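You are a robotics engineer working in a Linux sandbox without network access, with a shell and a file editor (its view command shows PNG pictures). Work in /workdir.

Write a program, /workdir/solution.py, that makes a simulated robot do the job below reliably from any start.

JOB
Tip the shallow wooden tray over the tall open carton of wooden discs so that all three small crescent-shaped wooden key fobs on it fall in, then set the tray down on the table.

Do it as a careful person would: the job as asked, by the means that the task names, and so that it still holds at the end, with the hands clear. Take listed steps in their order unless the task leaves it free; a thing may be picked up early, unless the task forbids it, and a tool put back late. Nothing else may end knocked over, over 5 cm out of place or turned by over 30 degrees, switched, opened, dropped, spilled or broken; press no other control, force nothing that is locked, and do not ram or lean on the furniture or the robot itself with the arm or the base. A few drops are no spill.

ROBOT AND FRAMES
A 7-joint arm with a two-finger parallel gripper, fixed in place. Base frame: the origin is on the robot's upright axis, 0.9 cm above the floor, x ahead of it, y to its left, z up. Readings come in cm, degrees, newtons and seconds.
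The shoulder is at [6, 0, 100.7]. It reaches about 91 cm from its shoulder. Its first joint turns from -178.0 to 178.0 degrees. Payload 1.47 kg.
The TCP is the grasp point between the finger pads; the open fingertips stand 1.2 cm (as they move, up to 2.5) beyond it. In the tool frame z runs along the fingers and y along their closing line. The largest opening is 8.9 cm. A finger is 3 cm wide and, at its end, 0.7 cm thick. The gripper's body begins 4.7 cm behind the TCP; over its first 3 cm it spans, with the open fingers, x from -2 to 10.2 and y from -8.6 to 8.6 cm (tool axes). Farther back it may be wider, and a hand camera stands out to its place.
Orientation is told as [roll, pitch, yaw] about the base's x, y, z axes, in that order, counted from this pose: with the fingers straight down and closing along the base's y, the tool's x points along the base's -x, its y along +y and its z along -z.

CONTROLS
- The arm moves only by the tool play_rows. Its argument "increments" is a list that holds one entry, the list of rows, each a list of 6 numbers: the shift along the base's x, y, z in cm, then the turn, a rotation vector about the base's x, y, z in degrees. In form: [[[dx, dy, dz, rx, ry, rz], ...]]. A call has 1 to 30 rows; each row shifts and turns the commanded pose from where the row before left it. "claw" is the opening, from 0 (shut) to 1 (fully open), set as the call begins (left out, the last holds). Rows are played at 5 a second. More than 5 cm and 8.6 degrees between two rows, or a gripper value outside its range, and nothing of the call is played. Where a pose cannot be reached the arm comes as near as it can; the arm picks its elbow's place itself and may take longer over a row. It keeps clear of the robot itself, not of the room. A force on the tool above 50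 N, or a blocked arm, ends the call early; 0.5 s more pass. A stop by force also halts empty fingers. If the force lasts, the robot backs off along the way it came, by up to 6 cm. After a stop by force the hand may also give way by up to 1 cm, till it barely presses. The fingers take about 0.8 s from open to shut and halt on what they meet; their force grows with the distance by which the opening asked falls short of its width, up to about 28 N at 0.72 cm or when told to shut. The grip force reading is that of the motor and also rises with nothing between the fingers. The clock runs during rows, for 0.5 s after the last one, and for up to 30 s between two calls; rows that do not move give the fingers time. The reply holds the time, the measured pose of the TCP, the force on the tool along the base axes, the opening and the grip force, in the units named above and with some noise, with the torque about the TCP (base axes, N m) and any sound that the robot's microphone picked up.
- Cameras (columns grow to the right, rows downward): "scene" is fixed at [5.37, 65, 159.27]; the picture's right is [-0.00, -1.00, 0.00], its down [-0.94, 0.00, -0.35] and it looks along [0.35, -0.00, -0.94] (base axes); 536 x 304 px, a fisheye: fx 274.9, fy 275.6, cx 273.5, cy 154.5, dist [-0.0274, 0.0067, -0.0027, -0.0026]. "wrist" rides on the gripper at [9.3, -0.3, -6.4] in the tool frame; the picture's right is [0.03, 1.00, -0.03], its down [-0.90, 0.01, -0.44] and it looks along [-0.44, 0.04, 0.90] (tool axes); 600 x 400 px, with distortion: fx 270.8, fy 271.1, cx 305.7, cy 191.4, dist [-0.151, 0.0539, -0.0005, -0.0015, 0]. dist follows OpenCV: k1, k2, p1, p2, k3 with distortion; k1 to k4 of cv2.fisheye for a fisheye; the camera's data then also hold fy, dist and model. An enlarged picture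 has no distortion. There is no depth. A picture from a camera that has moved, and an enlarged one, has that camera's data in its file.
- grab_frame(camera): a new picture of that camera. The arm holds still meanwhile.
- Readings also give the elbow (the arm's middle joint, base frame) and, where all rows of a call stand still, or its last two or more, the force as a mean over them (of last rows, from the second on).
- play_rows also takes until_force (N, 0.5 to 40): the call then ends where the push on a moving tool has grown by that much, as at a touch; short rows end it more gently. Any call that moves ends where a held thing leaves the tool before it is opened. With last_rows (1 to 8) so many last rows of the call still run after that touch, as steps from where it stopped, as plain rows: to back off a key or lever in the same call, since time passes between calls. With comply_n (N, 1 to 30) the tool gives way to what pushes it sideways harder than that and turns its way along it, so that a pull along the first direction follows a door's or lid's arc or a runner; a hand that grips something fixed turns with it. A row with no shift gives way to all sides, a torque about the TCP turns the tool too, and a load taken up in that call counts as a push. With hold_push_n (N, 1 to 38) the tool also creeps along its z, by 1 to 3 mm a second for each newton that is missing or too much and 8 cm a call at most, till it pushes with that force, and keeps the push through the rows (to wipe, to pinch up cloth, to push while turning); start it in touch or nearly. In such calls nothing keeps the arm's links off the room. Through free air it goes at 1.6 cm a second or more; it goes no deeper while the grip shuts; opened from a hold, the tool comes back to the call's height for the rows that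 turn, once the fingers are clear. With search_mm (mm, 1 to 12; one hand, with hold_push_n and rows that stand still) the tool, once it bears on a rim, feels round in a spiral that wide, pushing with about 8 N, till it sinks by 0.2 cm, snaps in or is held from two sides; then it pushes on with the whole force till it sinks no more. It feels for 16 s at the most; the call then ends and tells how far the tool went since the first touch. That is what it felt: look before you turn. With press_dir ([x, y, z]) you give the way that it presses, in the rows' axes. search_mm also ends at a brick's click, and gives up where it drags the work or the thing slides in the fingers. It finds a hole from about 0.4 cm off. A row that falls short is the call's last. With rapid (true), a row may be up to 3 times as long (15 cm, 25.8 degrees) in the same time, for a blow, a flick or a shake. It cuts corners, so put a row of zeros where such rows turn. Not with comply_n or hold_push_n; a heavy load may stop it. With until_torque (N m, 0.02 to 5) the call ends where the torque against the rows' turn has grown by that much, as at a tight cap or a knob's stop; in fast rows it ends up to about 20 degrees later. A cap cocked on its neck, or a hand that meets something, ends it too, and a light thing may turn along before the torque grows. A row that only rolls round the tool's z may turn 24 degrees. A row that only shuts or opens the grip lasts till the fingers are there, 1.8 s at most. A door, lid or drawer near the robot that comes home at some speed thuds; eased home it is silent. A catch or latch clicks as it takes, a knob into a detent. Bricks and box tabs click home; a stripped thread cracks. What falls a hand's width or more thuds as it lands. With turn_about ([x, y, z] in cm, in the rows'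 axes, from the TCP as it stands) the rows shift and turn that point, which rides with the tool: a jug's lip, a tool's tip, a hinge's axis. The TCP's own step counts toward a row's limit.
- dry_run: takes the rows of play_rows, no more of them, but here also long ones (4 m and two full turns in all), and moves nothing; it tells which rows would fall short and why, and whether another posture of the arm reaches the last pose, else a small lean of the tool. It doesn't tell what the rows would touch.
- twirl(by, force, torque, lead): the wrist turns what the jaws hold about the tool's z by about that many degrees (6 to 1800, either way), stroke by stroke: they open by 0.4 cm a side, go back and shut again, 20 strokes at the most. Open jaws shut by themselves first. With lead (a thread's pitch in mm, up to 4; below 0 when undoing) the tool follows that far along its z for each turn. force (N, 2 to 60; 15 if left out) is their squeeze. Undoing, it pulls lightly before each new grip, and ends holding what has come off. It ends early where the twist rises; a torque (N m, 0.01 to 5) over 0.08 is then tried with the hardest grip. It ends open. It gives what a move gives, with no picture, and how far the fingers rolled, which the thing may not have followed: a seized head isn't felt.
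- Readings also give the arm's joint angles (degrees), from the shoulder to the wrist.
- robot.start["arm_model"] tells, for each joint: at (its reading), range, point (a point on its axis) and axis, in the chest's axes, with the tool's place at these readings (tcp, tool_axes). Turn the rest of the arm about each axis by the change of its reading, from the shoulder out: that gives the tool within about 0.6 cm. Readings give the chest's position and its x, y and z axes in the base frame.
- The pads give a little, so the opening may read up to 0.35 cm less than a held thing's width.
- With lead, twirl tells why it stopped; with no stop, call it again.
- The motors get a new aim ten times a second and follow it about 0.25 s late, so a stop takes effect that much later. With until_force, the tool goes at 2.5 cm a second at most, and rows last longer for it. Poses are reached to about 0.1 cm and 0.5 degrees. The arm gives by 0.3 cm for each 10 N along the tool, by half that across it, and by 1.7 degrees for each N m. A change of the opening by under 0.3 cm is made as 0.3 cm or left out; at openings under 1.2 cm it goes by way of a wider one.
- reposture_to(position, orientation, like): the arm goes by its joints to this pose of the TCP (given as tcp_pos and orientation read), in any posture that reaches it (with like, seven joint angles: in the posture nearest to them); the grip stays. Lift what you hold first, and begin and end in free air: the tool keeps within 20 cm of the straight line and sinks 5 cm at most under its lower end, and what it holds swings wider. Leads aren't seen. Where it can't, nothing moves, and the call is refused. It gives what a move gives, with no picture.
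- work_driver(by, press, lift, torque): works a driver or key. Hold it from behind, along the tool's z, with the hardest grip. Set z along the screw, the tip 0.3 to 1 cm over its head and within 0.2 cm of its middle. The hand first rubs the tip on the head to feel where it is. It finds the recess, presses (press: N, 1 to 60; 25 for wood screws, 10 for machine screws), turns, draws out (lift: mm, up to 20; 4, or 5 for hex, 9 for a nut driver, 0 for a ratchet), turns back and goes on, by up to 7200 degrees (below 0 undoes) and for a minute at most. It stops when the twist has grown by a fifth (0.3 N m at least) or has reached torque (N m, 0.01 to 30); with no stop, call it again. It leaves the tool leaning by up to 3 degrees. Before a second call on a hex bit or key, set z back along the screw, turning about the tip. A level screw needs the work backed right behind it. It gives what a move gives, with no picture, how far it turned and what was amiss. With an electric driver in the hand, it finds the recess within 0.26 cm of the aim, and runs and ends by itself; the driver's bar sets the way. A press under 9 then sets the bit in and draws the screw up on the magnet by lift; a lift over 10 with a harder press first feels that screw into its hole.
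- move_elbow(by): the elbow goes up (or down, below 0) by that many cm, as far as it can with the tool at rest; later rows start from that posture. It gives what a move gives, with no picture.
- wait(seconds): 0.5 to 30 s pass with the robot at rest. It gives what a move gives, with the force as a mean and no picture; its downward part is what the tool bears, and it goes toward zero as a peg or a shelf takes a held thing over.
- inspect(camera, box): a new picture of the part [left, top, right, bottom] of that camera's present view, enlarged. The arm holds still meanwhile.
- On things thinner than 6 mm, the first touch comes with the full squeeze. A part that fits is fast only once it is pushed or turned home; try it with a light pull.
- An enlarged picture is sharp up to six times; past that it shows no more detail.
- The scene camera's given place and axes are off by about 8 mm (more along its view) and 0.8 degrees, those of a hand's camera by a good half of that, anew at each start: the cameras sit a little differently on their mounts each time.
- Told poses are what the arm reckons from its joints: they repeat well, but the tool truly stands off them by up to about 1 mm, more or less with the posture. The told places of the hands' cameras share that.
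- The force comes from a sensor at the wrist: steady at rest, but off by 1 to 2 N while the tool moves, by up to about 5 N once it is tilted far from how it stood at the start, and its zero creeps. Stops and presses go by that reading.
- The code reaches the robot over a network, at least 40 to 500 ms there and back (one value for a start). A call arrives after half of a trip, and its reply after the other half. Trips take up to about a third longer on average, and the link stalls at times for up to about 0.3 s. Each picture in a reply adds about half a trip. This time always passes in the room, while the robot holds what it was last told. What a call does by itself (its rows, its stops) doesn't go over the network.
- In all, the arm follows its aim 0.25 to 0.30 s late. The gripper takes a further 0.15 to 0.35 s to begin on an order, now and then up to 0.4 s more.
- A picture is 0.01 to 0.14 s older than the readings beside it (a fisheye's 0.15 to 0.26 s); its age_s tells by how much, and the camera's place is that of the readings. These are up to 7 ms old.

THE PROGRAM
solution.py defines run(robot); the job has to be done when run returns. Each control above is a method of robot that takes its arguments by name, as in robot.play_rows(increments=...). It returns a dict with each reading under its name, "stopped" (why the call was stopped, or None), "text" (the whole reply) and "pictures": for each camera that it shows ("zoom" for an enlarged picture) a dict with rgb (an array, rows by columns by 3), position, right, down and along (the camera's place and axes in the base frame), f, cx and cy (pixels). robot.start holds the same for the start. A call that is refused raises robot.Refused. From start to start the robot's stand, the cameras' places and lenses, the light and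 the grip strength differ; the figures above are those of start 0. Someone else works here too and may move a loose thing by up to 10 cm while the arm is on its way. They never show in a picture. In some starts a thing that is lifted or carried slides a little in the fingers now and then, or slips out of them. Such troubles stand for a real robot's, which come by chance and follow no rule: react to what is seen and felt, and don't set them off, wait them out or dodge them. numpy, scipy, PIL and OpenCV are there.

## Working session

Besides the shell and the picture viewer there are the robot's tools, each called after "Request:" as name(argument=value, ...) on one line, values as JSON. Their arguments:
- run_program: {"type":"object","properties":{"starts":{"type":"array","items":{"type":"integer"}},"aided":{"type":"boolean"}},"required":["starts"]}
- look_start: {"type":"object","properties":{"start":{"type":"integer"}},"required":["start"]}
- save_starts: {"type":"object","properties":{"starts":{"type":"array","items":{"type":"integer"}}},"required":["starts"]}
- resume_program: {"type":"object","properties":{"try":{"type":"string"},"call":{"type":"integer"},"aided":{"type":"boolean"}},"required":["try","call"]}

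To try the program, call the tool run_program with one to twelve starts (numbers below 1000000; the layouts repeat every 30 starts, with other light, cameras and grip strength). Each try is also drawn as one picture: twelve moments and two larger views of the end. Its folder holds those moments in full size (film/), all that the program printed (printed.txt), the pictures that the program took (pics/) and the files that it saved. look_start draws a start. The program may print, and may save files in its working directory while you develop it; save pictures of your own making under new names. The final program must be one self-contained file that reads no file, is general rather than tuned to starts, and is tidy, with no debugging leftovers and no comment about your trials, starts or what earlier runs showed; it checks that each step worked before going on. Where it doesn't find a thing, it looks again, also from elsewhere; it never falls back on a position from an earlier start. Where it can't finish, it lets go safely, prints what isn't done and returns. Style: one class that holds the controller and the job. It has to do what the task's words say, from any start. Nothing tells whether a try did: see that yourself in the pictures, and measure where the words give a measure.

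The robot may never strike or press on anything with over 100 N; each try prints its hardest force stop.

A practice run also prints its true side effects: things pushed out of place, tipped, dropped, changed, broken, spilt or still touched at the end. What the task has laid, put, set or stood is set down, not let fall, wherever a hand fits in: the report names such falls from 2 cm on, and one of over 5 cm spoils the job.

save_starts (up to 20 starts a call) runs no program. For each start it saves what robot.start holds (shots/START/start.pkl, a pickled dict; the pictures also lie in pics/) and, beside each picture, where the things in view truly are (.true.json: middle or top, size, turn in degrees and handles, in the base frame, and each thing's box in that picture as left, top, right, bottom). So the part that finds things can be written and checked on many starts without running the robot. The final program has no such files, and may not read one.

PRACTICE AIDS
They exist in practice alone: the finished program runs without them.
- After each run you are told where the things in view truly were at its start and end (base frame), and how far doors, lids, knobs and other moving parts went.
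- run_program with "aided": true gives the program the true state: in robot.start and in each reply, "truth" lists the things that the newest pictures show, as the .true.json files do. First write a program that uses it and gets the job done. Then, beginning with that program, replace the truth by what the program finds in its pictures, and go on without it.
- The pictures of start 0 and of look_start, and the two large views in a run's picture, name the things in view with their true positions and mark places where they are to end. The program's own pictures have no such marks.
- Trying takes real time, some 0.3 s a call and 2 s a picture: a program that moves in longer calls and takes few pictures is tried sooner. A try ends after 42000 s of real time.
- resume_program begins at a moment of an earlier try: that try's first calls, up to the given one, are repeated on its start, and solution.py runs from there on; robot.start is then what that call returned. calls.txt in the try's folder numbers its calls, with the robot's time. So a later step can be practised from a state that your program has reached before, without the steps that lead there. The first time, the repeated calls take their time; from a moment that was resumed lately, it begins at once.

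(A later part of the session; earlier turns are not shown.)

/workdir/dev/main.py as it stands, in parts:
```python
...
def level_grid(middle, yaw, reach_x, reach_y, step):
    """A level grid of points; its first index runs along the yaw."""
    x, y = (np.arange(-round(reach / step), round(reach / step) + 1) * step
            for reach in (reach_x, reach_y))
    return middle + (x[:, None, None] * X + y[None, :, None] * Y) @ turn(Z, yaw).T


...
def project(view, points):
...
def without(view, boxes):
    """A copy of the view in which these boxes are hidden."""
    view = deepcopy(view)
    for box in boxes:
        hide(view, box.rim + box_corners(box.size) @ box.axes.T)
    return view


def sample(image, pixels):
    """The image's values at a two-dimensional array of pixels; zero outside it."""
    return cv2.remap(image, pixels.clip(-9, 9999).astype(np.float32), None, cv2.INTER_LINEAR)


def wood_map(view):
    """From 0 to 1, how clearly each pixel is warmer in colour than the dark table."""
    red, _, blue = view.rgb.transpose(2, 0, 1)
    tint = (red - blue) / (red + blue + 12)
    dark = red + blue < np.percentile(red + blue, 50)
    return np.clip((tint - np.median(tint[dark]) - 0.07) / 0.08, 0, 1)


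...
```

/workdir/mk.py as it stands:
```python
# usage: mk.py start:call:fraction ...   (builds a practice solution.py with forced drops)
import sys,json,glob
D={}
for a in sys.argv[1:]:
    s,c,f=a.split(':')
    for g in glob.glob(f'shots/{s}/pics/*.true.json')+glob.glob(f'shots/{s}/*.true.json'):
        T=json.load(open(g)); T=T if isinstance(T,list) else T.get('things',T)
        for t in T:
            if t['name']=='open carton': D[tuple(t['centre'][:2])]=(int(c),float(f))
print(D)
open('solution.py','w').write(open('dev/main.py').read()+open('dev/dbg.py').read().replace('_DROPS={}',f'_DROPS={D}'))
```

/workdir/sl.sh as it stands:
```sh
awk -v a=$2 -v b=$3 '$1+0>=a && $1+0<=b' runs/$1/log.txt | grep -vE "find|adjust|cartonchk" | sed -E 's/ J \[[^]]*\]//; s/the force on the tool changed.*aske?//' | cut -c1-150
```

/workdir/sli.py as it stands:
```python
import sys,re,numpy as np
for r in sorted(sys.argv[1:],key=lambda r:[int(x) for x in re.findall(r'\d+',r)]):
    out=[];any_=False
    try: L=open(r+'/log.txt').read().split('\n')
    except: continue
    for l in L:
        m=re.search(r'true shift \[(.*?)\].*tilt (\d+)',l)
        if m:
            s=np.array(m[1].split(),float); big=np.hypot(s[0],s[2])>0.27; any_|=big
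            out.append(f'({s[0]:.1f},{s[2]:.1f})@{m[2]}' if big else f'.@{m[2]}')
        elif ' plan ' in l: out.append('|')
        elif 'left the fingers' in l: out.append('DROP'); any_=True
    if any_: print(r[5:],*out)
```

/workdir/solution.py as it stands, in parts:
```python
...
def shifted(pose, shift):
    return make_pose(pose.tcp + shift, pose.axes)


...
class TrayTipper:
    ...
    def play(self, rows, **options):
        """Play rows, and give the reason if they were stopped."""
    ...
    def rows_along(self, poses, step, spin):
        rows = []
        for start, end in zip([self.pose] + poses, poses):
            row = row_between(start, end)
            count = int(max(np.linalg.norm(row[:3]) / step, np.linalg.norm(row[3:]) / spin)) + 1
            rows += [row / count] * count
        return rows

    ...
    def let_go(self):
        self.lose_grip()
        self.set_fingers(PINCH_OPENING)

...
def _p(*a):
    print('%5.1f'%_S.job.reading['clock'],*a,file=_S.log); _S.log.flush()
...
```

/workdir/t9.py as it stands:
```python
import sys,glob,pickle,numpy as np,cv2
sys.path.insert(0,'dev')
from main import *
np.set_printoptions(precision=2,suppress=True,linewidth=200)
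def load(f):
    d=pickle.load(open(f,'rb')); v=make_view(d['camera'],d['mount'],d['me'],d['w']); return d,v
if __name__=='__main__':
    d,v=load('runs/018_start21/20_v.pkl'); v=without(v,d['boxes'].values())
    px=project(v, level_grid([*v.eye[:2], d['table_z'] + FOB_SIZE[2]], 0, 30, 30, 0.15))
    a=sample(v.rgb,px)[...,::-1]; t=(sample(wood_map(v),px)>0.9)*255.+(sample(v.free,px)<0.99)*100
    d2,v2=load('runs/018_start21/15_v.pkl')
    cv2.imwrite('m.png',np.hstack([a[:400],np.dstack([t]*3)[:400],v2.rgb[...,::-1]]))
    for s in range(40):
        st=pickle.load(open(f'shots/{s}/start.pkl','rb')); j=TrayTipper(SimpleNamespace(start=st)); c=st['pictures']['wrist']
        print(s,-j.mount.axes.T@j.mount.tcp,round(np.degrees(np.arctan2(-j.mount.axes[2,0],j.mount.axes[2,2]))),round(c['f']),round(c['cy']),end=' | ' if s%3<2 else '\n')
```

```bash
cd /workdir && python3 heap3.py runs/031_*; python3 sli.py runs/031_* | cut -c1-220; grep -c "out of reach" runs/031_*/log.txt | tr '\n' ' '; grep -h "refit" runs/031_*/log.txt | awk '{printf "%s ",$3}'; echo; grep -h " fobs " runs/031_*/log.txt | awk '{printf "%s ",$3}'; echo; grep -B12 "isn't where" runs/031_start65/log.txt | cut -c1-170
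```

```text
031_start6  narr 0.2/1/2 wide 0.2/1/1  other 0.1/1/0 [ 2.7 -4.6 -5.9] [ 3. -7. -7.] [ 3.7 -2.  -5.4]
031_start27  narr 1.5/0/1 wide 0.2/2/2  other 0.1/1/1 [ 3.6 -5.5 -6.4] [ 2.9 -0.2 -5.5] [ 0.8  0.3 -4.8]
031_start60  narr 0.5/2/2 wide 0.2/2/2  other 0.1/2/1 [ 3.4 -1.9 -5.7] [ 3.7 -5.7 -6.5] [ 0.9 -0.8 -4.8]
031_start61  narr 0.1/2/0 wide 0.4/6/0  other 0.1/2/1 [ 3.4 -1.1 -5.1] [ 3.7 -3.  -6. ] [ 2.9  0.8 -5.5]
031_start62  narr 0.3/3/3 wide 0.3/3/0  other 0.1/3/0 [ 3.7 -4.6 -5.4] [ 3.7 -4.1 -6.2] [ 2.5  1.4 -4.6]
031_start63  narr 0.2/1/2 wide 0.2/2/1  other 0.2/1/2 [ 2.6 -3.6 -5.7] [ 3.7 -7.3 -7. ] [ 3.4 -0.8 -5.5]
031_start64  narr 0.1/1/0 wide 0.2/1/1  other 0.1/1/0 [ 3.  -4.6 -6.1] [ 3.9 -6.9 -6.4] [ 3.8 -2.4 -5.3]
031_start65  narr 0.2/3/1 wide 0.2/4/1  other 0.1/3/1 [ 2.8 -2.2 -5.5] [ 4.3 -5.  -6.3] [ 3.6 -0.3 -4.2]
031_start66  narr 0.7/1/3 wide 0.1/0/1  other 0.2/1/1 [ 2.7 -3.  -5.6] [ 3.7 -5.3 -6.4] [ 1.3 -1.3 -4.6]
031_start67  narr 0.1/0/0 wide 0.3/2/0  other 0.1/1/0 [ 3.7  7.8 -9.8] [ 3.8 -3.2 -5.9] [-1.3  1.7 -4.7]
031_start60 | .@0 .@0 (0.1,-0.3)@1 (0.3,-0.3)@69 (2.2,-0.2)@6 (2.2,-0.8)@4
031_start61 | .@0 .@0 .@0 .@70 (1.1,-0.6)@2 (1.1,-0.6)@1
031_start62 | .@0 .@0 .@1 .@69 (0.9,-0.3)@3 (1.0,-0.3)@3
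031_start63 | DROP | .@0 (-0.0,-0.6)@1 (0.0,-0.6)@1 (0.2,-0.6)@69 (0.3,-1.9)@6 (0.3,-1.9)@6
031_start65 | .@0 (0.0,-0.4)@1 (0.1,-0.5)@1 (0.7,-1.5)@68 DROP | DROP | | DROP | .@0
031_start67 | DROP | .@0 .@0 .@1 .@69 (1.2,0.1)@4 (1.2,0.0)@2
runs/031_start27/log.txt:0 runs/031_start6/log.txt:0 runs/031_start60/log.txt:0 runs/031_start61/log.txt:0 runs/031_start62/log.txt:0 runs/031_start63/log.txt:0 runs/031_start64/log.txt:0 runs/031_start65/log.txt:0 runs/031_start66/log.txt:0 runs/031_start67/log.txt:0 0.07 0.48 0.25 0.44 0.12 0.11 0.04 0.26 0.09 0.35 0.13 0.19 0.12 0.07 0.19 0.83 0.29 0.46 0.07 0.27 
3 0 3 0 3 0 3 0 3 0 3 3 0 3 0 3 0 0 0 0 0 3 0 3 3 0 
 90.7 TROUBLE the tray left the fingers
 90.7   mv 4 [20.35, 43.92, 96.1] [0.1, 45.1, 159.6] 0.0 17.0 J [64, 11, 30, 112, -46, 84, 130]   [23.3, 49.9, 77.8]
 92.3   mv 13 [21.39, 45.97, 97.88] [-0.2, 28.5, -109.1] 8.89 0.0 J [77, -14, -6, 141, -3, 24, 3]   [23.3, 49.9, 77.8]
 95.8 find 18 tray [-0.   -0.   -0.05  0.31]
 95.8   mv 8 [45.86, 44.6, 109.63] [0.2, 28.1, -132.1] 8.89 0.1 J [63, 2, -15, 104, 0, 46, 0]   [23.3, 49.9, 77.8]
 98.8 find 19 carton [ 0.07  0.13  0.49 -0.19]
 98.8 fobs 0 0
 98.8 plan (45, 0) 0
 98.8   mv 11 [20.19, 43.82, 94.9] [-0.1, 45.2, 159.4] 3.04 0.1 J [84, 11, 8, 114, -43, 81, 130]   [23.3, 49.9, 77.8]
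102.7 find 20 tray [-0.   -0.   -0.07  0.32]
102.7   mv 4 [20.35, 43.74, 84.0] [0.4, 44.9, 159.5] 3.04 0.0 J [83, 21, 8, 117, -47, 70, 140]   [19.8, 55.8, 77.8]
104.6 find 21 tray NO
104.6 TROUBLE the tray isn't where it was
```

```bash
cd /workdir && sh sl.sh 031_start65 28 92 | cut -c1-135; echo; sh sl.sh 031_start63 60 106 | cut -c1-135
```

```text
 29.8   mv 10 [25.1, 49.39, 83.02] [-0.3, 45.1, 137.4] 0.51 19.4   [30.2, 53.9, 80.8]
 34.2 track [-0.   0.   0.  -0.7] true shift [-0.02 -0.09 -0.01] err [ 0.01  0.08 -0.03] tilt 0
 34.2   mv 7 [25.0, 49.44, 97.36] [-0.3, 45.1, 137.5] 0.51 19.9   [30.1, 53.9, 94.7]
 37.1 track [ 0.  -0.3  0.  -0.8] true shift [ 0.02 -0.12 -0.44] err [-0.01  0.11  0.01] tilt 1
 37.1   mv 6 [36.17, 50.94, 97.81] [-0.3, 45.1, 137.4] 0.51 19.8   [41.3, 55.5, 95.1]
 39.8 track [-0.  -0.4 -0.4 -0.8] true shift [ 0.08 -0.1  -0.51] err [-0.07  0.09  0.01] tilt 1
 39.8 refit 0.19
 39.8   mv 29 [42.35, 45.04, 103.9] [-8.3, -25.2, 141.3] 0.51 19.6   [44.8, 52.2, 102.2]
 47.3 track [ 1.  -1.4  1.5 -1.2] true shift [ 0.72 -0.18 -1.46] err [ 0.3   0.17 -0.06] tilt 68
 47.3 refit 0.83
 47.3   mv 4 [45.26, 43.73, 104.99] [-1.9, -35.5, 139.0] 0.51 19.8   [47.3, 51.0, 102.9]
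 49.9   mv 12 [45.29, 43.77, 100.35] [-1.9, -35.5, 139.0] 0.51 20.2   [47.3, 51.0, 98.3]
 53.0   mv 22 [51.03, 38.55, 95.78] [-12.2, -81.2, 149.7] 0.51 19.6   [52.9, 45.9, 96.6]
 58.2   mv 6 [51.07, 38.53, 101.87] [-12.2, -81.2, 149.6] 0.51 19.8   [53.0, 45.9, 102.7]
 60.2   mv 19 [24.25, 50.12, 98.96] [0.3, 46.3, 137.5] 0.0 17.1 stopped in row 19: the held thing left the tool; the commanded pose is 
 64.5 TROUBLE the tray left the fingers
 64.5   mv 16 [28.0, 50.0, 97.91] [-0.1, 28.5, -114.0] 8.85 0.0   [24.6, 49.9, 77.8]
 68.7 elbow [7.4, 3.79, 130.21] [54.5, -2.3, 11.8, 129.0, 0.8, 24.8, -0.3] None clock: 70.2 | tcp_pos: [27.95, 50.03, 97.86] | orientat
 70.2   mv 3 [22.63, 45.71, 97.95] [0.1, 28.2, -110.5] 8.85 0.0   [24.6, 49.9, 77.8]
 72.2   mv 7 [45.8, 44.68, 109.56] [-0.2, 28.1, -131.8] 8.85 0.0   [24.6, 49.9, 77.8]
 74.9 fobs 0 0
 74.9 plan (45, 0) 0
 74.9   mv 11 [21.42, 43.85, 95.0] [-0.3, 45.6, 159.0] 3.0 0.1   [24.6, 49.9, 77.8]
 78.8   mv 4 [21.61, 43.86, 83.87] [0.3, 44.7, 159.3] 3.0 0.2   [24.6, 49.9, 77.8]
 80.7   mv 2 [21.53, 43.8, 82.75] [0.1, 45.1, 159.7] 3.0 0.0   [24.6, 49.9, 77.8]
 82.2   mv 12 [21.58, 43.9, 79.97] [0.1, 45.1, 159.7] 3.0 0.1 stopped in row 12:   [24.6, 49.9, 77.8]
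 85.5   mv 1 [21.59, 43.89, 79.97] [0.1, 45.1, 159.7] 3.0 0.0   [24.6, 49.9, 77.8]
 86.5   mv 3 [21.59, 43.87, 79.97] [0.1, 45.2, 159.6] 0.51 19.6   [24.6, 50.0, 77.8]
 88.5   mv 5 [20.38, 43.96, 82.98] [0.1, 45.1, 159.7] 0.0 16.8 stopped in row 5: the held thing left the tool; the commanded pose is   
 90.7 TROUBLE the tray left the fingers
 90.7   mv 4 [20.35, 43.92, 96.1] [0.1, 45.1, 159.6] 0.0 17.0   [23.3, 49.9, 77.8]

 63.6 track [ 0.1  0.   1.  -0.2] true shift [ 0.02 -0.13 -0.09] err [0.02 0.13 0.1 ] tilt 0
 63.6   mv 6 [26.67, 51.12, 97.93] [0.1, 45.0, 138.2] 0.51 26.2   [31.7, 55.7, 95.1]
 66.4 track [ 0.  -0.4  0.5 -0.5] true shift [-0.03 -0.05 -0.58] err [0.07 0.04 0.16] tilt 1
 66.4   mv 6 [38.04, 52.94, 98.44] [-0.2, 45.7, 137.9] 0.51 26.7   [43.1, 57.5, 95.7]
 69.2 track [ 0.  -0.4  0.2 -0.7] true shift [ 0.   -0.05 -0.56] err [0.03 0.04 0.11] tilt 1
 69.2 refit 0.13
 69.2   mv 29 [44.14, 47.08, 104.61] [-8.9, -24.3, 141.8] 0.48 26.4   [47.0, 53.8, 103.8]
 76.6 track [-0.  -0.3  1.5 -0.3] true shift [ 0.16 -0.06 -0.6 ] err [-0.18  0.05  0.31] tilt 69
 76.6 refit 0.19
 76.6   mv 5 [46.45, 46.32, 104.51] [-2.7, -35.8, 139.8] 0.48 26.5   [49.0, 53.1, 103.5]
 79.3   mv 12 [46.41, 46.3, 99.87] [-2.6, -35.3, 139.7] 0.48 26.7   [49.0, 53.1, 98.8]
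 82.4   mv 22 [51.79, 41.65, 96.34] [-14.0, -81.1, 151.8] 0.51 26.3   [54.3, 48.4, 97.5]
 87.5   mv 6 [51.84, 41.64, 102.4] [-12.6, -81.5, 150.4] 0.51 26.8   [54.4, 48.4, 103.5]
 89.3   mv 19 [26.65, 51.25, 98.23] [0.2, 46.6, 138.1] 0.51 26.1   [31.9, 55.4, 94.1]
 93.8 track [ 0.4 -1.4  1.8 -0.5] true shift [ 0.3  -0.19 -1.93] err [0.05 0.19 0.48] tilt 6
 93.8   mv 7 [26.41, 51.51, 85.51] [0.2, 47.0, 138.6] 0.51 26.5   [31.6, 55.7, 81.4]
 96.8   mv 6 [14.89, 51.36, 85.74] [0.1, 46.7, 143.5] 0.51 27.1   [19.7, 56.0, 81.6]
 98.6 track [ 0.7 -1.3  4.2 -4.3] true shift [ 0.27 -0.25 -1.92] err [0.43 0.2  0.13] tilt 6
 98.6   mv 2 [14.5, 51.78, 84.82] [0.1, 49.3, 143.9] 0.51 26.4   [19.4, 56.3, 80.7]
100.8   mv 16 [14.53, 51.76, 82.35] [-0.1, 49.3, 143.7] 0.48 26.4 stopped in row 12:   [19.4, 56.5, 78.9]
103.8   mv 3 [14.53, 51.76, 82.35] [-0.1, 49.3, 143.7] 3.0 0.1   [19.4, 56.5, 78.9]
105.7   mv 5 [14.49, 51.79, 97.25] [0.1, 49.1, 144.0] 3.0 0.0   [19.4, 56.5, 78.9]
```

Request:
run_program(starts=[68,69,70,71,72,73,74,75,76,77,78,79], aided=true)

```text
start 68: the program ran to its end; ended at 91 s after 62 calls; force stops 0; side effects: none; picture: runs/032_start68/film.png
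truly, at the start (base frame, cm): wooden drying tray middle [19.8, 52.4, 78.5], turned -48.0 degrees; open carton middle [50.9, 46.2, 84.1], turned -42.0 degrees; wooden key fob middle [19.9, 52.3, 78.3], turned 42.0 degrees; wooden key fob middle [17.2, 55.3, 78.3], turned 42.0 degrees; wooden key fob middle [22.6, 49.4, 78.3], turned 42.0 degrees
truly, at the end (base frame, cm): wooden drying tray middle [19.6, 52.4, 78.5], turned -48.0 degrees; open carton middle [50.9, 46.2, 84.1], turned -42.0 degrees; wooden key fob middle [51.3, 42.9, 85.5], turned -9.0 degrees; wooden key fob middle [50.0, 40.3, 84.7], turned -74.0 degrees; wooden key fob middle [51.1, 44.6, 86.5], turned 61.0 degrees
Done: the fobs are tipped into the carton and the tray is on the table.

start 69: the program ran to its end; ended at 112 s after 80 calls; force stops 0; side effects: none; picture: runs/032_start69/film.png
truly, at the start (base frame, cm): wooden drying tray middle [21.2, 54.4, 78.4], turned -47.0 degrees; open carton middle [50.8, 49.9, 84.0], turned -36.0 degrees; wooden key fob middle [21.2, 54.3, 78.2], turned 43.0 degrees; wooden key fob middle [18.5, 57.2, 78.2], turned 43.0 degrees; wooden key fob middle [24.0, 51.4, 78.2], turned 43.0 degrees
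truly, at the end (base frame, cm): wooden drying tray middle [22.4, 53.1, 78.4], turned -47.0 degrees; open carton middle [50.8, 49.9, 84.0], turned -36.0 degrees
Trouble: the tray left the fingers.
Done: the fobs are tipped into the carton and the tray is on the table.

start 70: the program ran to its end; ended at 90 s after 62 calls; force stops 0; side effects: none; picture: runs/032_start70/film.png
truly, at the start (base frame, cm): wooden drying tray middle [22.1, 54.2, 78.2], turned -35.0 degrees; open carton middle [51.2, 50.7, 83.8], turned -40.0 degrees; wooden key fob middle [22.2, 54.1, 78.0], turned 55.0 degrees; wooden key fob middle [18.9, 56.4, 78.0], turned 55.0 degrees; wooden key fob middle [25.5, 51.9, 78.0], turned 55.0 degrees
truly, at the end (base frame, cm): wooden drying tray middle [22.4, 54.9, 78.2], turned -34.0 degrees; open carton middle [51.2, 50.7, 83.8], turned -40.0 degrees; wooden key fob middle [50.8, 44.5, 84.2], turned 50.0 degrees; wooden key fob middle [53.2, 47.2, 84.6], turned 44.0 degrees
Done: the fobs are tipped into the carton and the tray is on the table.

start 71: the program ran to its end; ended at 116 s after 68 calls; force stops 0; side effects: none; picture: runs/032_start71/film.png
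truly, at the start (base frame, cm): wooden drying tray middle [20.2, 51.4, 77.7], turned -64.0 degrees; open carton middle [50.6, 42.8, 83.3], turned -44.0 degrees; wooden key fob middle [20.2, 51.3, 77.5], turned 26.0 degrees; wooden key fob middle [18.5, 54.9, 77.5], turned 26.0 degrees; wooden key fob middle [21.9, 47.7, 77.5], turned 26.0 degrees
truly, at the end (base frame, cm): wooden drying tray middle [20.1, 51.3, 77.7], turned -64.0 degrees; open carton middle [50.6, 42.8, 83.3], turned -44.0 degrees; wooden key fob middle [52.8, 38.8, 84.8], turned 46.0 degrees; wooden key fob middle [50.0, 38.5, 84.4], turned -19.0 degrees; wooden key fob middle [51.5, 40.9, 85.0], turned 58.0 degrees
Done: the fobs are tipped into the carton and the tray is on the table.

start 72: the program ran to its end; ended at 92 s after 65 calls; force stops 0; side effects: none; picture: runs/032_start72/film.png
truly, at the start (base frame, cm): wooden drying tray middle [24.9, 50.2, 78.6], turned -34.0 degrees; open carton middle [53.2, 43.0, 84.2], turned -46.0 degrees; wooden key fob middle [25.0, 50.2, 78.4], turned 56.0 degrees; wooden key fob middle [21.6, 52.4, 78.4], turned 56.0 degrees; wooden key fob middle [28.3, 48.0, 78.4], turned 56.0 degrees
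truly, at the end (base frame, cm): wooden drying tray middle [24.9, 50.3, 78.6], turned -34.0 degrees; open carton middle [53.2, 43.0, 84.2], turned -46.0 degrees; wooden key fob middle [52.8, 38.6, 85.1], turned 39.0 degrees; wooden key fob middle [53.8, 37.5, 84.9], turned 44.0 degrees; wooden key fob middle [56.8, 40.8, 85.6], turned 44.0 degrees
Done: the fobs are tipped into the carton and the tray is on the table.

start 73: the program ran to its end; ended at 109 s after 57 calls; force stops 0; side effects: none; picture: runs/032_start73/film.png
truly, at the start (base frame, cm): wooden drying tray middle [18.3, 49.6, 77.8], turned -33.0 degrees; open carton middle [48.1, 42.3, 83.4], turned -41.0 degrees; wooden key fob middle [18.4, 49.6, 77.6], turned 57.0 degrees; wooden key fob middle [15.1, 51.7, 77.6], turned 57.0 degrees; wooden key fob middle [21.8, 47.4, 77.6], turned 57.0 degrees
truly, at the end (base frame, cm): wooden drying tray middle [18.6, 50.1, 77.8], turned -33.0 degrees; open carton middle [48.1, 42.3, 83.4], turned -41.0 degrees; wooden key fob middle [48.9, 38.9, 84.6], turned 20.0 degrees; wooden key fob middle [47.9, 36.6, 83.8], turned 49.0 degrees; wooden key fob middle [48.7, 40.4, 85.6], turned 64.0 degrees
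Done: the fobs are tipped into the carton and the tray is on the table.

start 74: the program ran to its end; ended at 102 s after 57 calls; force stops 0; side effects: none; picture: runs/032_start74/film.png
truly, at the start (base frame, cm): wooden drying tray middle [29.0, 49.9, 78.6], turned -65.0 degrees; open carton middle [57.0, 41.4, 84.3], turned -46.0 degrees; wooden key fob middle [29.1, 49.8, 78.4], turned 25.0 degrees; wooden key fob middle [27.4, 53.4, 78.4], turned 25.0 degrees; wooden key fob middle [30.8, 46.2, 78.4], turned 25.0 degrees
truly, at the end (base frame, cm): wooden drying tray middle [29.1, 49.8, 78.6], turned -65.0 degrees; open carton middle [57.0, 41.4, 84.3], turned -46.0 degrees; wooden key fob middle [55.0, 34.3, 84.4], turned 45.0 degrees; wooden key fob middle [59.7, 39.4, 85.4], turned 84.0 degrees
Done: the fobs are tipped into the carton and the tray is on the table.

start 75: the program ran to its end; ended at 83 s after 56 calls; force stops 0; side effects: none; picture: runs/032_start75/film.png
truly, at the start (base frame, cm): wooden drying tray middle [19.7, 53.0, 79.5], turned -24.0 degrees; open carton middle [47.9, 50.6, 85.1], turned -39.0 degrees; wooden key fob middle [19.8, 53.0, 79.3], turned 66.0 degrees; wooden key fob middle [16.1, 54.6, 79.3], turned 66.0 degrees; wooden key fob middle [23.4, 51.4, 79.3], turned 66.0 degrees
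truly, at the end (base frame, cm): wooden drying tray middle [21.0, 52.5, 79.5], turned -24.0 degrees; open carton middle [47.9, 50.6, 85.1], turned -39.0 degrees; wooden key fob middle [48.6, 46.7, 86.9], turned 14.0 degrees; wooden key fob middle [51.4, 50.9, 86.6], turned -62.0 degrees
Done: the fobs are tipped into the carton and the tray is on the table.

start 76: the program ran to its end; ended at 106 s after 63 calls; force stops 0; side effects: none; picture: runs/032_start76/film.png
truly, at the start (base frame, cm): wooden drying tray middle [24.0, 49.4, 78.5], turned -47.0 degrees; open carton middle [52.3, 44.9, 84.1], turned -41.0 degrees; wooden key fob middle [24.1, 49.3, 78.3], turned 43.0 degrees; wooden key fob middle [21.4, 52.3, 78.3], turned 43.0 degrees; wooden key fob middle [26.8, 46.4, 78.3], turned 43.0 degrees
truly, at the end (base frame, cm): wooden drying tray middle [24.1, 49.5, 78.5], turned -47.0 degrees; open carton middle [52.3, 44.9, 84.1], turned -41.0 degrees; wooden key fob middle [53.0, 41.2, 85.2], turned 26.0 degrees; wooden key fob middle [51.7, 38.6, 84.4], turned 49.0 degrees; wooden key fob middle [52.8, 43.3, 86.0], turned 56.0 degrees
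Done: the fobs are tipped into the carton and the tray is on the table.

start 77: the program ran to its end; ended at 101 s after 70 calls; force stops 0; side effects: none; picture: runs/032_start77/film.png
truly, at the start (base frame, cm): wooden drying tray middle [19.9, 46.6, 79.5], turned -55.0 degrees; open carton middle [52.3, 39.6, 85.1], turned -42.0 degrees; wooden key fob middle [19.9, 46.5, 79.3], turned 35.0 degrees; wooden key fob middle [17.6, 49.8, 79.3], turned 35.0 degrees; wooden key fob middle [22.2, 43.2, 79.3], turned 35.0 degrees
truly, at the end (base frame, cm): wooden drying tray middle [19.8, 46.6, 79.5], turned -55.0 degrees; open carton middle [52.3, 39.6, 85.1], turned -42.0 degrees; wooden key fob middle [51.0, 32.9, 85.7], turned 42.0 degrees; wooden key fob middle [49.8, 31.7, 84.9], turned -85.0 degrees; wooden key fob middle [52.9, 35.2, 86.0], turned 7.0 degrees
Done: the fobs are tipped into the carton and the tray is on the table.

start 78: the program ran to its end; ended at 90 s after 64 calls; force stops 0; side effects: none; picture: runs/032_start78/film.png
truly, at the start (base frame, cm): wooden drying tray middle [24.5, 48.3, 79.6], turned -46.0 degrees; open carton middle [51.9, 43.4, 85.2], turned -42.0 degrees; wooden key fob middle [24.6, 48.3, 79.4], turned 44.0 degrees; wooden key fob middle [21.8, 51.2, 79.4], turned 44.0 degrees; wooden key fob middle [27.4, 45.4, 79.4], turned 44.0 degrees
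truly, at the end (base frame, cm): wooden drying tray middle [24.4, 48.5, 79.6], turned -46.0 degrees; open carton middle [51.9, 43.4, 85.2], turned -42.0 degrees; wooden key fob middle [52.4, 39.8, 86.5], turned 13.0 degrees; wooden key fob middle [51.7, 37.6, 85.7], turned 48.0 degrees; wooden key fob middle [52.3, 42.0, 87.2], turned 49.0 degrees
Done: the fobs are tipped into the carton and the tray is on the table.

start 79: the program ran to its end; ended at 131 s after 70 calls; force stops 0; side effects: none; picture: runs/032_start79/film.png
truly, at the start (base frame, cm): wooden drying tray middle [20.3, 48.7, 79.3], turned -43.0 degrees; open carton middle [51.4, 38.9, 84.9], turned -47.0 degrees; wooden key fob middle [20.4, 48.7, 79.1], turned 47.0 degrees; wooden key fob middle [17.4, 51.4, 79.1], turned 47.0 degrees; wooden key fob middle [23.3, 46.0, 79.1], turned 47.0 degrees
truly, at the end (base frame, cm): wooden drying tray middle [20.3, 48.7, 79.3], turned -43.0 degrees; open carton middle [51.4, 38.9, 84.9], turned -47.0 degrees; wooden key fob middle [50.8, 33.3, 85.5], turned 48.0 degrees; wooden key fob middle [47.3, 31.5, 84.7], turned -6.0 degrees; wooden key fob middle [53.8, 39.6, 87.6], turned -53.0 degrees
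Done: the fobs are tipped into the carton and the tray is on the table.
```

```bash
cd /workdir && cat > chk.sh <<'EOF'
python3 heap3.py runs/$1_*; python3 sli.py runs/$1_* | cut -c1-220
echo reach $(grep -c "out of reach" runs/$1_*/log.txt | cut -d: -f2)
echo refit $(grep -h "refit" runs/$1_*/log.txt | awk '{print $3}')
echo fobs $(grep -h " fobs " runs/$1_*/log.txt | awk '{print $3}')
EOF
sh chk.sh 032
```

```text
032_start68  narr 0.0/0/1 wide 0.2/1/2  other 0.1/0/0 [ 2.5 -2.2 -5.3] [ 3.3 -5.  -6.1] [ 1.2 -1.1 -4.3]
032_start69  narr 0.5/2/4 wide 0.4/8/1  other 0.2/2/4 [ 2.7 -3.1 -5.5] [ 3.8 -5.5 -6.3] [ 3.7 -0.2 -5.8]
032_start70  narr 1.5/2/6 wide 0.2/4/1  other 0.1/2/1 [ 3.1 -8.5 -6.5] [ 3.7 -5.  -6.3] [ 3.8 -1.4 -5.9]
032_start71  narr 0.2/2/3 wide 0.6/6/1  other 0.1/2/0 [ 4.4 -1.3 -5.2] [ 2.6 -3.5 -5.6] [ 2.  -0.7 -5. ]
032_start72  narr 0.3/3/0 wide 0.3/9/0  other 0.1/3/1 [ 2.9 -3.3 -5.8] [ 4.4 -3.4 -6. ] [ 4.1  1.1 -5.3]
032_start73  narr 0.1/2/0 wide 0.1/2/0  other 0.1/2/0 [ 2.8 -2.  -5.5] [ 3.6 -4.4 -6.3] [ 1.7 -1.  -4.5]
032_start74  narr 0.5/5/4 wide 0.2/6/0  other 0.3/5/3 [ 2.6 -8.5 -6.4] [ 3.7 -6.4 -6.6] [ 3.3  0.6 -5.6]
032_start75  narr 0.2/2/1 wide 0.2/6/1  other 0.1/2/1 [ 3.  -2.6 -4.9] [ 3.8 -3.5 -6. ] [ 2.5  2.4 -5.2]
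032_start76  narr 0.2/2/2 wide 0.2/3/2  other 0.1/2/1 [ 3.  -2.3 -5.6] [ 3.7 -5.1 -6.4] [ 1.4 -0.9 -4.8]
032_start77  narr 0.2/2/0 wide 0.4/5/1  other 0.1/2/1 [ 3.5 -5.8 -6.1] [ 3.4 -7.5 -6.9] [ 3.4 -2.9 -5.8]
032_start78  narr 0.2/2/1 wide 0.5/5/4  other 0.1/2/0 [ 2.8 -2.3 -5.4] [ 3.7 -4.4 -6.2] [ 1.2 -0.8 -4.7]
032_start79  narr 1.5/0/6 wide 0.2/2/0  other 0.0/1/1 [ 3.7 -4.3 -6.1] [ 2.6 -8.  -6.9] [ 1.1  2.2 -4. ]
032_start68 | .@0 .@0 .@0 .@70 .@0 (0.0,-0.6)@1
032_start69 | DROP | .@1 .@1 .@0 .@70 (1.5,-0.3)@4 (1.4,-0.3)@3
032_start74 | .@0 .@0 .@1 .@70 (1.4,0.2)@5 (1.3,-0.6)@1
032_start75 | .@0 (0.0,-0.3)@0 (0.1,-0.3)@1 (0.2,-0.9)@68 (2.0,-1.1)@10 (2.0,-1.2)@6
032_start76 | .@0 .@0 .@0 .@70 (0.8,-0.1)@3 (0.7,-0.1)@0
reach 0 0 0 0 0 0 0 0 0 0 0 0
refit 0.28 0.69 0.07 0.32 0.03 0.25 0.05 0.14 0.2 0.48 0.14 0.44 0.13 0.63 0.06 0.23 0.12 0.24 0.07 0.32 0.15 0.49 0.05 0.24
fobs 3 0 3 3 0 3 0 3 0 3 0 3 0 3 0 3 0 3 0 3 0 3 0 3 0
```

Request:
run_program(starts=[80,81,82,83,84,85,86,87,88,89,90,91], aided=true)

```text
start 80: the program ran to its end; ended at 101 s after 70 calls; force stops 0; side effects: none; picture: runs/033_start80/film.png
truly, at the start (base frame, cm): wooden drying tray middle [16.0, 49.3, 77.6], turned -24.0 degrees; open carton middle [43.8, 47.5, 83.2], turned -36.0 degrees; wooden key fob middle [16.1, 49.3, 77.4], turned 66.0 degrees; wooden key fob middle [12.4, 50.9, 77.4], turned 66.0 degrees; wooden key fob middle [19.7, 47.7, 77.4], turned 66.0 degrees; white tape strip middle [41.9, 44.2, 84.6], turned 30.0 degrees; narrow-taped wooden blank middle [42.7, 44.0, 84.3], turned -36.0 degrees; wooden blank middle [44.0, 43.8, 83.7], turned 2.0 degrees; wooden blank middle [44.0, 44.9, 83.7], turned 35.0 degrees
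truly, at the end (base frame, cm): wooden drying tray middle [16.1, 49.4, 77.6], turned -24.0 degrees; open carton middle [43.8, 47.5, 83.2], turned -36.0 degrees
Done: the fobs are tipped into the carton and the tray is on the table.

start 81: the program ran to its end; ended at 93 s after 63 calls; force stops 0; side effects: none; picture: runs/033_start81/film.png
truly, at the start (base frame, cm): wooden drying tray middle [22.4, 49.4, 78.4], turned -70.0 degrees; open carton middle [51.5, 38.5, 84.0], turned -49.0 degrees; wooden key fob middle [22.5, 49.3, 78.2], turned 20.0 degrees; wooden key fob middle [21.1, 53.1, 78.2], turned 20.0 degrees; wooden key fob middle [23.8, 45.6, 78.2], turned 20.0 degrees
truly, at the end (base frame, cm): wooden drying tray middle [22.3, 49.6, 78.4], turned -71.0 degrees; open carton middle [51.5, 38.5, 84.0], turned -49.0 degrees; wooden key fob middle [50.0, 33.6, 84.8], turned 5.0 degrees; wooden key fob middle [48.7, 31.2, 83.9], turned 22.0 degrees; wooden key fob middle [53.2, 35.9, 85.2], turned 97.0 degrees
Done: the fobs are tipped into the carton and the tray is on the table.

start 82: the program ran to its end; ended at 99 s after 63 calls; force stops 0; side effects: none; picture: runs/033_start82/film.png
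truly, at the start (base frame, cm): wooden drying tray middle [26.6, 43.9, 79.3], turned -39.0 degrees; open carton middle [55.8, 38.5, 84.9], turned -44.0 degrees; wooden key fob middle [26.7, 43.8, 79.1], turned 51.0 degrees; wooden key fob middle [23.6, 46.4, 79.1], turned 51.0 degrees; wooden key fob middle [29.8, 41.3, 79.1], turned 51.0 degrees
truly, at the end (base frame, cm): wooden drying tray middle [26.7, 44.0, 79.3], turned -40.0 degrees; open carton middle [55.8, 38.5, 84.9], turned -44.0 degrees; wooden key fob middle [55.5, 34.2, 85.9], turned 14.0 degrees; wooden key fob middle [54.5, 31.9, 85.2], turned 46.0 degrees; wooden key fob middle [55.9, 36.8, 86.9], turned 42.0 degrees
Done: the fobs are tipped into the carton and the tray is on the table.

start 83: the program ran to its end; ended at 114 s after 65 calls; force stops 0; side effects: none; picture: runs/033_start83/film.png
truly, at the start (base frame, cm): wooden drying tray middle [33.8, 48.2, 78.4], turned -63.0 degrees; open carton middle [60.3, 40.3, 84.0], turned -48.0 degrees; wooden key fob middle [33.8, 48.1, 78.2], turned 27.0 degrees; wooden key fob middle [32.0, 51.7, 78.2], turned 27.0 degrees; wooden key fob middle [35.6, 44.6, 78.2], turned 27.0 degrees
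truly, at the end (base frame, cm): wooden drying tray middle [33.8, 48.3, 78.4], turned -63.0 degrees; open carton middle [60.3, 40.3, 84.0], turned -48.0 degrees
Done: the fobs are tipped into the carton and the tray is on the table.

start 84: the program ran to its end; ended at 94 s after 65 calls; force stops 0; side effects: none; picture: runs/033_start84/film.png
truly, at the start (base frame, cm): wooden drying tray middle [20.0, 49.8, 79.2], turned -48.0 degrees; open carton middle [50.0, 45.4, 84.9], turned -41.0 degrees; wooden key fob middle [20.1, 49.7, 79.0], turned 42.0 degrees; wooden key fob middle [17.4, 52.7, 79.0], turned 42.0 degrees; wooden key fob middle [22.7, 46.7, 79.0], turned 42.0 degrees
truly, at the end (base frame, cm): wooden drying tray middle [20.0, 49.8, 79.2], turned -48.0 degrees; open carton middle [50.0, 45.4, 84.9], turned -41.0 degrees
Done: the fobs are tipped into the carton and the tray is on the table.

start 85: the program ran to its end; ended at 103 s after 71 calls; force stops 0; side effects: none; picture: runs/033_start85/film.png
truly, at the start (base frame, cm): wooden drying tray middle [29.2, 39.6, 77.7], turned -37.0 degrees; open carton middle [55.8, 31.6, 83.3], turned -49.0 degrees; wooden key fob middle [29.2, 39.6, 77.5], turned 53.0 degrees; wooden key fob middle [26.1, 42.0, 77.5], turned 53.0 degrees; wooden key fob middle [32.4, 37.2, 77.5], turned 53.0 degrees
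truly, at the end (base frame, cm): wooden drying tray middle [29.2, 39.8, 77.7], turned -37.0 degrees; open carton middle [55.8, 31.6, 83.3], turned -49.0 degrees; wooden key fob middle [52.7, 25.5, 83.6], turned -13.0 degrees; wooden key fob middle [60.0, 33.4, 85.2], turned 55.0 degrees
Done: the fobs are tipped into the carton and the tray is on the table.

start 86: the program ran to its end; ended at 146 s after 84 calls; force stops 0; side effects: none; picture: runs/033_start86/film.png
truly, at the start (base frame, cm): wooden drying tray middle [22.3, 47.1, 77.9], turned -54.0 degrees; open carton middle [50.4, 44.4, 83.5], turned -37.0 degrees; wooden key fob middle [22.3, 47.0, 77.7], turned 36.0 degrees; wooden key fob middle [19.9, 50.2, 77.7], turned 36.0 degrees; wooden key fob middle [24.7, 43.8, 77.7], turned 36.0 degrees
truly, at the end (base frame, cm): wooden drying tray middle [22.1, 47.2, 77.9], turned -54.0 degrees; open carton middle [50.4, 44.4, 83.5], turned -37.0 degrees; wooden key fob middle [50.1, 39.5, 84.5], turned 9.0 degrees; wooden key fob middle [49.6, 37.2, 83.7], turned 53.0 degrees; wooden key fob middle [52.7, 41.7, 84.7], turned 88.0 degrees
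Trouble: the tray left the fingers.
Done: the fobs are tipped into the carton and the tray is on the table.

start 87: the program ran to its end; ended at 91 s after 62 calls; force stops 0; side effects: none; picture: runs/033_start87/film.png
truly, at the start (base frame, cm): wooden drying tray middle [18.1, 51.4, 78.0], turned -30.0 degrees; open carton middle [49.1, 41.6, 83.7], turned -46.0 degrees; wooden key fob middle [18.2, 51.3, 77.8], turned 60.0 degrees; wooden key fob middle [14.8, 53.3, 77.8], turned 60.0 degrees; wooden key fob middle [21.7, 49.3, 77.8], turned 60.0 degrees
truly, at the end (base frame, cm): wooden drying tray middle [18.3, 51.5, 78.0], turned -30.0 degrees; open carton middle [49.1, 41.6, 83.7], turned -46.0 degrees; wooden key fob middle [47.5, 36.6, 84.4], turned -18.0 degrees; wooden key fob middle [45.9, 34.7, 83.4], turned 9.0 degrees; wooden key fob middle [48.2, 40.6, 85.9], turned 25.0 degrees
Done: the fobs are tipped into the carton and the tray is on the table.

start 88: the program ran to its end; ended at 95 s after 57 calls; force stops 0; side effects: none; picture: runs/033_start88/film.png
truly, at the start (base frame, cm): wooden drying tray middle [21.0, 48.2, 78.6], turned -35.0 degrees; open carton middle [50.9, 41.4, 84.2], turned -41.0 degrees; wooden key fob middle [21.1, 48.2, 78.4], turned 55.0 degrees; wooden key fob middle [17.8, 50.5, 78.4], turned 55.0 degrees; wooden key fob middle [24.4, 45.9, 78.4], turned 55.0 degrees; white tape strip middle [48.6, 38.2, 85.6], turned 25.0 degrees; narrow-taped wooden blank middle [49.4, 37.9, 85.2], turned -41.0 degrees; wooden blank middle [46.5, 40.3, 82.9], turned 56.0 degrees
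truly, at the end (base frame, cm): wooden drying tray middle [20.9, 48.2, 78.6], turned -35.0 degrees; open carton middle [50.9, 41.4, 84.2], turned -41.0 degrees; wooden key fob middle [50.8, 37.1, 85.3], turned 12.0 degrees; wooden key fob middle [49.8, 34.5, 84.5], turned 48.0 degrees; wooden key fob middle [52.3, 39.7, 85.9], turned 105.0 degrees
Done: the fobs are tipped into the carton and the tray is on the table.

start 89: the program ran to its end; ended at 108 s after 70 calls; force stops 0; side effects: none; picture: runs/033_start89/film.png
truly, at the start (base frame, cm): wooden drying tray middle [25.1, 48.3, 78.6], turned -48.0 degrees; open carton middle [53.9, 42.3, 84.3], turned -45.0 degrees; wooden key fob middle [25.1, 48.2, 78.4], turned 42.0 degrees; wooden key fob middle [22.5, 51.2, 78.4], turned 42.0 degrees; wooden key fob middle [27.8, 45.2, 78.4], turned 42.0 degrees
truly, at the end (base frame, cm): wooden drying tray middle [25.0, 48.3, 78.6], turned -49.0 degrees; open carton middle [53.9, 42.3, 84.3], turned -45.0 degrees
Done: the fobs are tipped into the carton and the tray is on the table.

start 90: the program ran to its end; ended at 110 s after 68 calls; force stops 0; side effects: none; picture: runs/033_start90/film.png
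truly, at the start (base frame, cm): wooden drying tray middle [24.0, 50.3, 77.7], turned -43.0 degrees; open carton middle [56.0, 42.8, 83.3], turned -43.0 degrees; wooden key fob middle [24.0, 50.3, 77.5], turned 47.0 degrees; wooden key fob middle [21.1, 53.0, 77.5], turned 47.0 degrees; wooden key fob middle [26.9, 47.5, 77.5], turned 47.0 degrees
truly, at the end (base frame, cm): wooden drying tray middle [23.8, 50.4, 77.7], turned -44.0 degrees; open carton middle [56.0, 42.8, 83.3], turned -43.0 degrees
Done: the fobs are tipped into the carton and the tray is on the table.

start 91: the program ran to its end; ended at 104 s after 63 calls; force stops 0; side effects: none; picture: runs/033_start91/film.png
truly, at the start (base frame, cm): wooden drying tray middle [18.5, 47.7, 78.0], turned -43.0 degrees; open carton middle [49.9, 43.4, 83.6], turned -39.0 degrees; wooden key fob middle [18.6, 47.6, 77.8], turned 47.0 degrees; wooden key fob middle [15.7, 50.4, 77.8], turned 47.0 degrees; wooden key fob middle [21.5, 44.9, 77.8], turned 47.0 degrees
truly, at the end (base frame, cm): wooden drying tray middle [18.5, 47.7, 78.0], turned -44.0 degrees; open carton middle [49.9, 43.4, 83.6], turned -39.0 degrees; wooden key fob middle [47.8, 35.0, 84.1], turned 51.0 degrees; wooden key fob middle [49.2, 37.7, 84.2], turned -65.0 degrees; wooden key fob middle [53.2, 41.7, 84.6], turned 68.0 degrees
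Done: the fobs are tipped into the carton and the tray is on the table.
```

```bash
cd /workdir && sh chk.sh 033
```

```text
033_start80  narr 1.5/1/9 wide 0.4/6/2  other 0.2/2/2 [ 3.6 -3.7 -6.1] [ 3.  -7.7 -7. ] [ 3.  -0.5 -5.5]
033_start81  narr 0.0/1/1 wide 0.1/1/0  other 0.1/1/0 [ 2.7 -4.3 -5.9] [ 3.7 -6.9 -6.8] [ 3.1 -0.4 -5.5]
033_start82  narr 0.1/1/0 wide 0.1/0/0  other 0.1/1/0 [ 2.8 -3.3 -5.7] [ 3.6 -5.7 -6.4] [ 1.3 -1.2 -4.7]
033_start83  narr 0.2/3/1 wide 0.4/9/1  other 0.1/3/1 [ 2.9 -3.3 -5.8] [ 3.7 -5.8 -6.5] [ 3.8  1.2 -5.8]
033_start84  narr 0.1/3/1 wide 0.2/4/2  other 0.9/0/29 [ 2.6 -1.8 -5.3] [ 4.  -3.8 -6.1] [ 1.4 -0.5 -4.5]
033_start85  narr 0.2/0/1 wide 0.1/3/1  other 0.1/1/0 [-3.5 -5.2 -8.6] [ 2.6 -6.3 -6.4] [ 1.4  4.4 -4.8]
033_start86  narr 0.3/2/3 wide 0.2/2/0  other 0.2/2/1 [ 2.7 -4.1 -5.7] [ 3.7 -6.2 -6.5] [ 3.5 -0.8 -5.5]
033_start87  narr 0.3/0/1 wide 0.4/2/1  other 0.1/1/1 [ 2.5 -4.6 -6. ] [ 2.7 -7.1 -7. ] [ 0.1 -1.3 -4.5]
033_start88  narr 0.0/1/0 wide 0.2/1/1  other 0.1/1/0 [ 2.7 -3.3 -5.6] [ 3.7 -5.9 -6.4] [ 2.2 -0.4 -5. ]
033_start89  narr 1.7/0/11 wide 0.5/7/1  other 1.8/6/39 [ 4.  -4.5 -5.7] [ 3.4 -7.4 -6.5] [ 3.7  0.1 -5.8]
033_start90  narr 0.1/2/0 wide 0.4/6/2  other 0.1/2/1 [ 2.7 -6.8 -6.2] [ 2.7 -7.9 -7. ] [ 3.7 -2.8 -6. ]
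033_start91  narr 0.2/2/2 wide 0.4/7/1  other 0.1/2/0 [ 3.7 -7.8 -6.3] [ 3.  -4.9 -6.2] [ 3.6  0.8 -5.8]
033_start81 | .@1 .@1 .@1 .@69 (0.5,-0.4)@3 (0.5,-1.1)@2
033_start83 | (0.0,-0.3)@0 (0.0,-0.3)@0 .@0 (0.1,-0.4)@71 (0.6,-0.2)@1 (0.5,-0.2)@1
033_start84 | .@0 .@0 .@0 (0.7,-0.3)@68 (0.6,-0.3)@2 (0.7,-0.3)@1
033_start85 | .@1 (0.1,-0.5)@1 (0.1,-0.5)@2 (0.2,-0.5)@69 (0.8,-0.6)@2 (0.8,-1.0)@1
033_start86 | DROP | .@0 .@0 (0.1,-0.7)@1 (0.1,-0.8)@70 (0.1,-0.7)@2 (0.0,-0.8)@1
reach 0 0 0 0 0 0 0 0 0 0 0 0
refit 0.05 0.27 0.11 0.52 0.03 0.39 0.02 0.14 0.16 0.49 0.04 0.32 0.09 0.4 0.12 0.42 0.05 0.21 0.18 0.61 0.23 0.38 0.02 0.2
fobs 3 0 3 0 3 0 3 0 3 0 3 0 3 3 0 3 0 3 0 3 0 3 0 3 0
```

```bash
cd /workdir && cat > dev/scen2.py <<'EOF'

_run0=run
def run(robot):
    T=TrayTipper; lift=T.lift_tray
    key=tuple([t for t in robot.start['truth'] if t['name']=='open carton'][0]['centre'][:2])
    offs=[(0,10),(-7,7),(-10,0),(-7,-5),(0,-7),(7,-5),(7,7),(10,0)]
    if key[0]<45: offs=[(-7,7),(-10,0),(0,10),(10,0),(7,7)]
    st={}
    def l(s):
        if not offs: return lift(s)
        o=np.array(offs.pop(0),float); A=s.boxes['carton'].axes
        st.setdefault('r',s.boxes['tray'].rim.copy())
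        d=st['r']+A@np.r_[o,0]-s.boxes['tray'].rim; d[2]=0.1
        _p('SLIDE',o)
        s.play(s.rows_along([shifted(s.pose,d)],0.6,3)+[np.zeros(6)])
        s.let_go(); s.home=None; s.tray_set_down=True
        s.boxes['tray'].rim[:2]=st['r'][:2]
        raise RuntimeError(f'test move {o}')
    T.lift_tray=l
    globals()['MAX_ROUNDS']=24
    _run0(robot)
EOF
python3 mk.py && cat dev/scen2.py >> solution.py
```

```text
{}
```

Request:
run_program(starts=[83,80], aided=true)

```text
start 83: the program ran to its end; ended at 456 s after 299 calls; force stops 0; side effects: none; picture: runs/034_start83/film.png
truly, at the start (base frame, cm): wooden drying tray middle [33.8, 48.2, 78.4], turned -63.0 degrees; open carton middle [60.3, 40.3, 84.0], turned -48.0 degrees; wooden key fob middle [33.8, 48.1, 78.2], turned 27.0 degrees; wooden key fob middle [32.0, 51.7, 78.2], turned 27.0 degrees; wooden key fob middle [35.6, 44.6, 78.2], turned 27.0 degrees
truly, at the end (base frame, cm): wooden drying tray middle [40.3, 40.8, 78.4], turned -62.0 degrees; open carton middle [61.2, 38.9, 84.0], turned -41.0 degrees
Trouble: test move [ 0. 10.].
Trouble: test move [-7.  7.].
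Trouble: test move [-10.   0.].
Trouble: test move [-7. -5.].
Trouble: test move [ 0. -7.].
Trouble: test move [ 7. -5.].
Trouble: test move [7. 7.].
Trouble: test move [10.  0.].
Trouble: the tray left the fingers.
Not done: a fob seems to lie on the table beside the carton.

start 80: the program ran to its end; ended at 258 s after 195 calls; force stops 0; side effects: none; picture: runs/034_start80/film.png
truly, at the start (base frame, cm): wooden drying tray middle [16.0, 49.3, 77.6], turned -24.0 degrees; open carton middle [43.8, 47.5, 83.2], turned -36.0 degrees; wooden key fob middle [16.1, 49.3, 77.4], turned 66.0 degrees; wooden key fob middle [12.4, 50.9, 77.4], turned 66.0 degrees; wooden key fob middle [19.7, 47.7, 77.4], turned 66.0 degrees; white tape strip middle [41.9, 44.2, 84.6], turned 30.0 degrees; narrow-taped wooden blank middle [42.7, 44.0, 84.3], turned -36.0 degrees; wooden blank middle [44.0, 43.8, 83.7], turned 2.0 degrees; wooden blank middle [44.0, 44.9, 83.7], turned 35.0 degrees
truly, at the end (base frame, cm): wooden drying tray middle [25.8, 51.5, 77.6], turned -23.0 degrees; open carton middle [44.1, 47.3, 83.2], turned -34.0 degrees; wooden key fob middle [43.0, 44.9, 85.6], turned 61.0 degrees
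Trouble: test move [-7.  7.].
Trouble: test move [-10.   0.].
Trouble: test move [ 0. 10.].
Trouble: test move [10.  0.].
Trouble: test move [7. 7.].
Not done: a fob seems to lie on the table beside the carton.
```

```bash
cd /workdir && grep -c " NO$" runs/034_*/log.txt; python3 heap3.py runs/034_*; python3 - <<'EOF'
from t9 import *
rows=[]
for r in ('runs/034_start83','runs/034_start80'):
    V=[]
    for f in sorted(glob.glob(r+'/*_v.pkl')):
        d,v=load(f)
        if d['w']<8 or len(d['boxes'])<2: continue
        if np.linalg.norm(v.eye-d['boxes']['carton'].rim-29*Z)<3: V.append((f,d,without(v,d['boxes'].values())))
    out=[]; a,b=V[0],V[-2]
    g=level_grid([*b[2].eye[:2],b[1]['table_z']],0,28,28,0.2)
    for f,d,v in (a,b):
        px=project(v,g); out.append(sample(v.rgb,px)[...,::-1]*(0.4+0.6*sample(v.free,px))[...,None])
    bare = sample((1 - wood_map(a[2])) * a[2].free, project(a[2], g)) > 0.6
    wood = sample(wood_map(b[2]) * b[2].free, project(b[2], g)) > 0.95
    new = cv2.erode(bare.astype(np.uint8), np.ones((5, 5))) & wood
    out.append(np.dstack([cv2.morphologyEx(new, cv2.MORPH_OPEN, np.ones((5, 5)))*255]*3))
    rows.append(np.hstack(out))
cv2.imwrite('m.png',np.vstack(rows).astype(np.uint8))
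EOF
```

```text
runs/034_start80/log.txt:9
runs/034_start83/log.txt:4
034_start80  narr 1.9/3/6 wide 0.1/0/0  other 0.2/2/2 [ 2.5 -0.8 -5.4] [ 3.6 -6.5 -6.5] [ 0.4 -2.6 -4.4]
034_start83  narr 1.8/1/4 wide 0.8/15/6  other 1.8/6/39 [  4.3   8.8 -11. ] [ 2.6 -2.9 -5.5] [ 3.7  1.8 -5.8]
```

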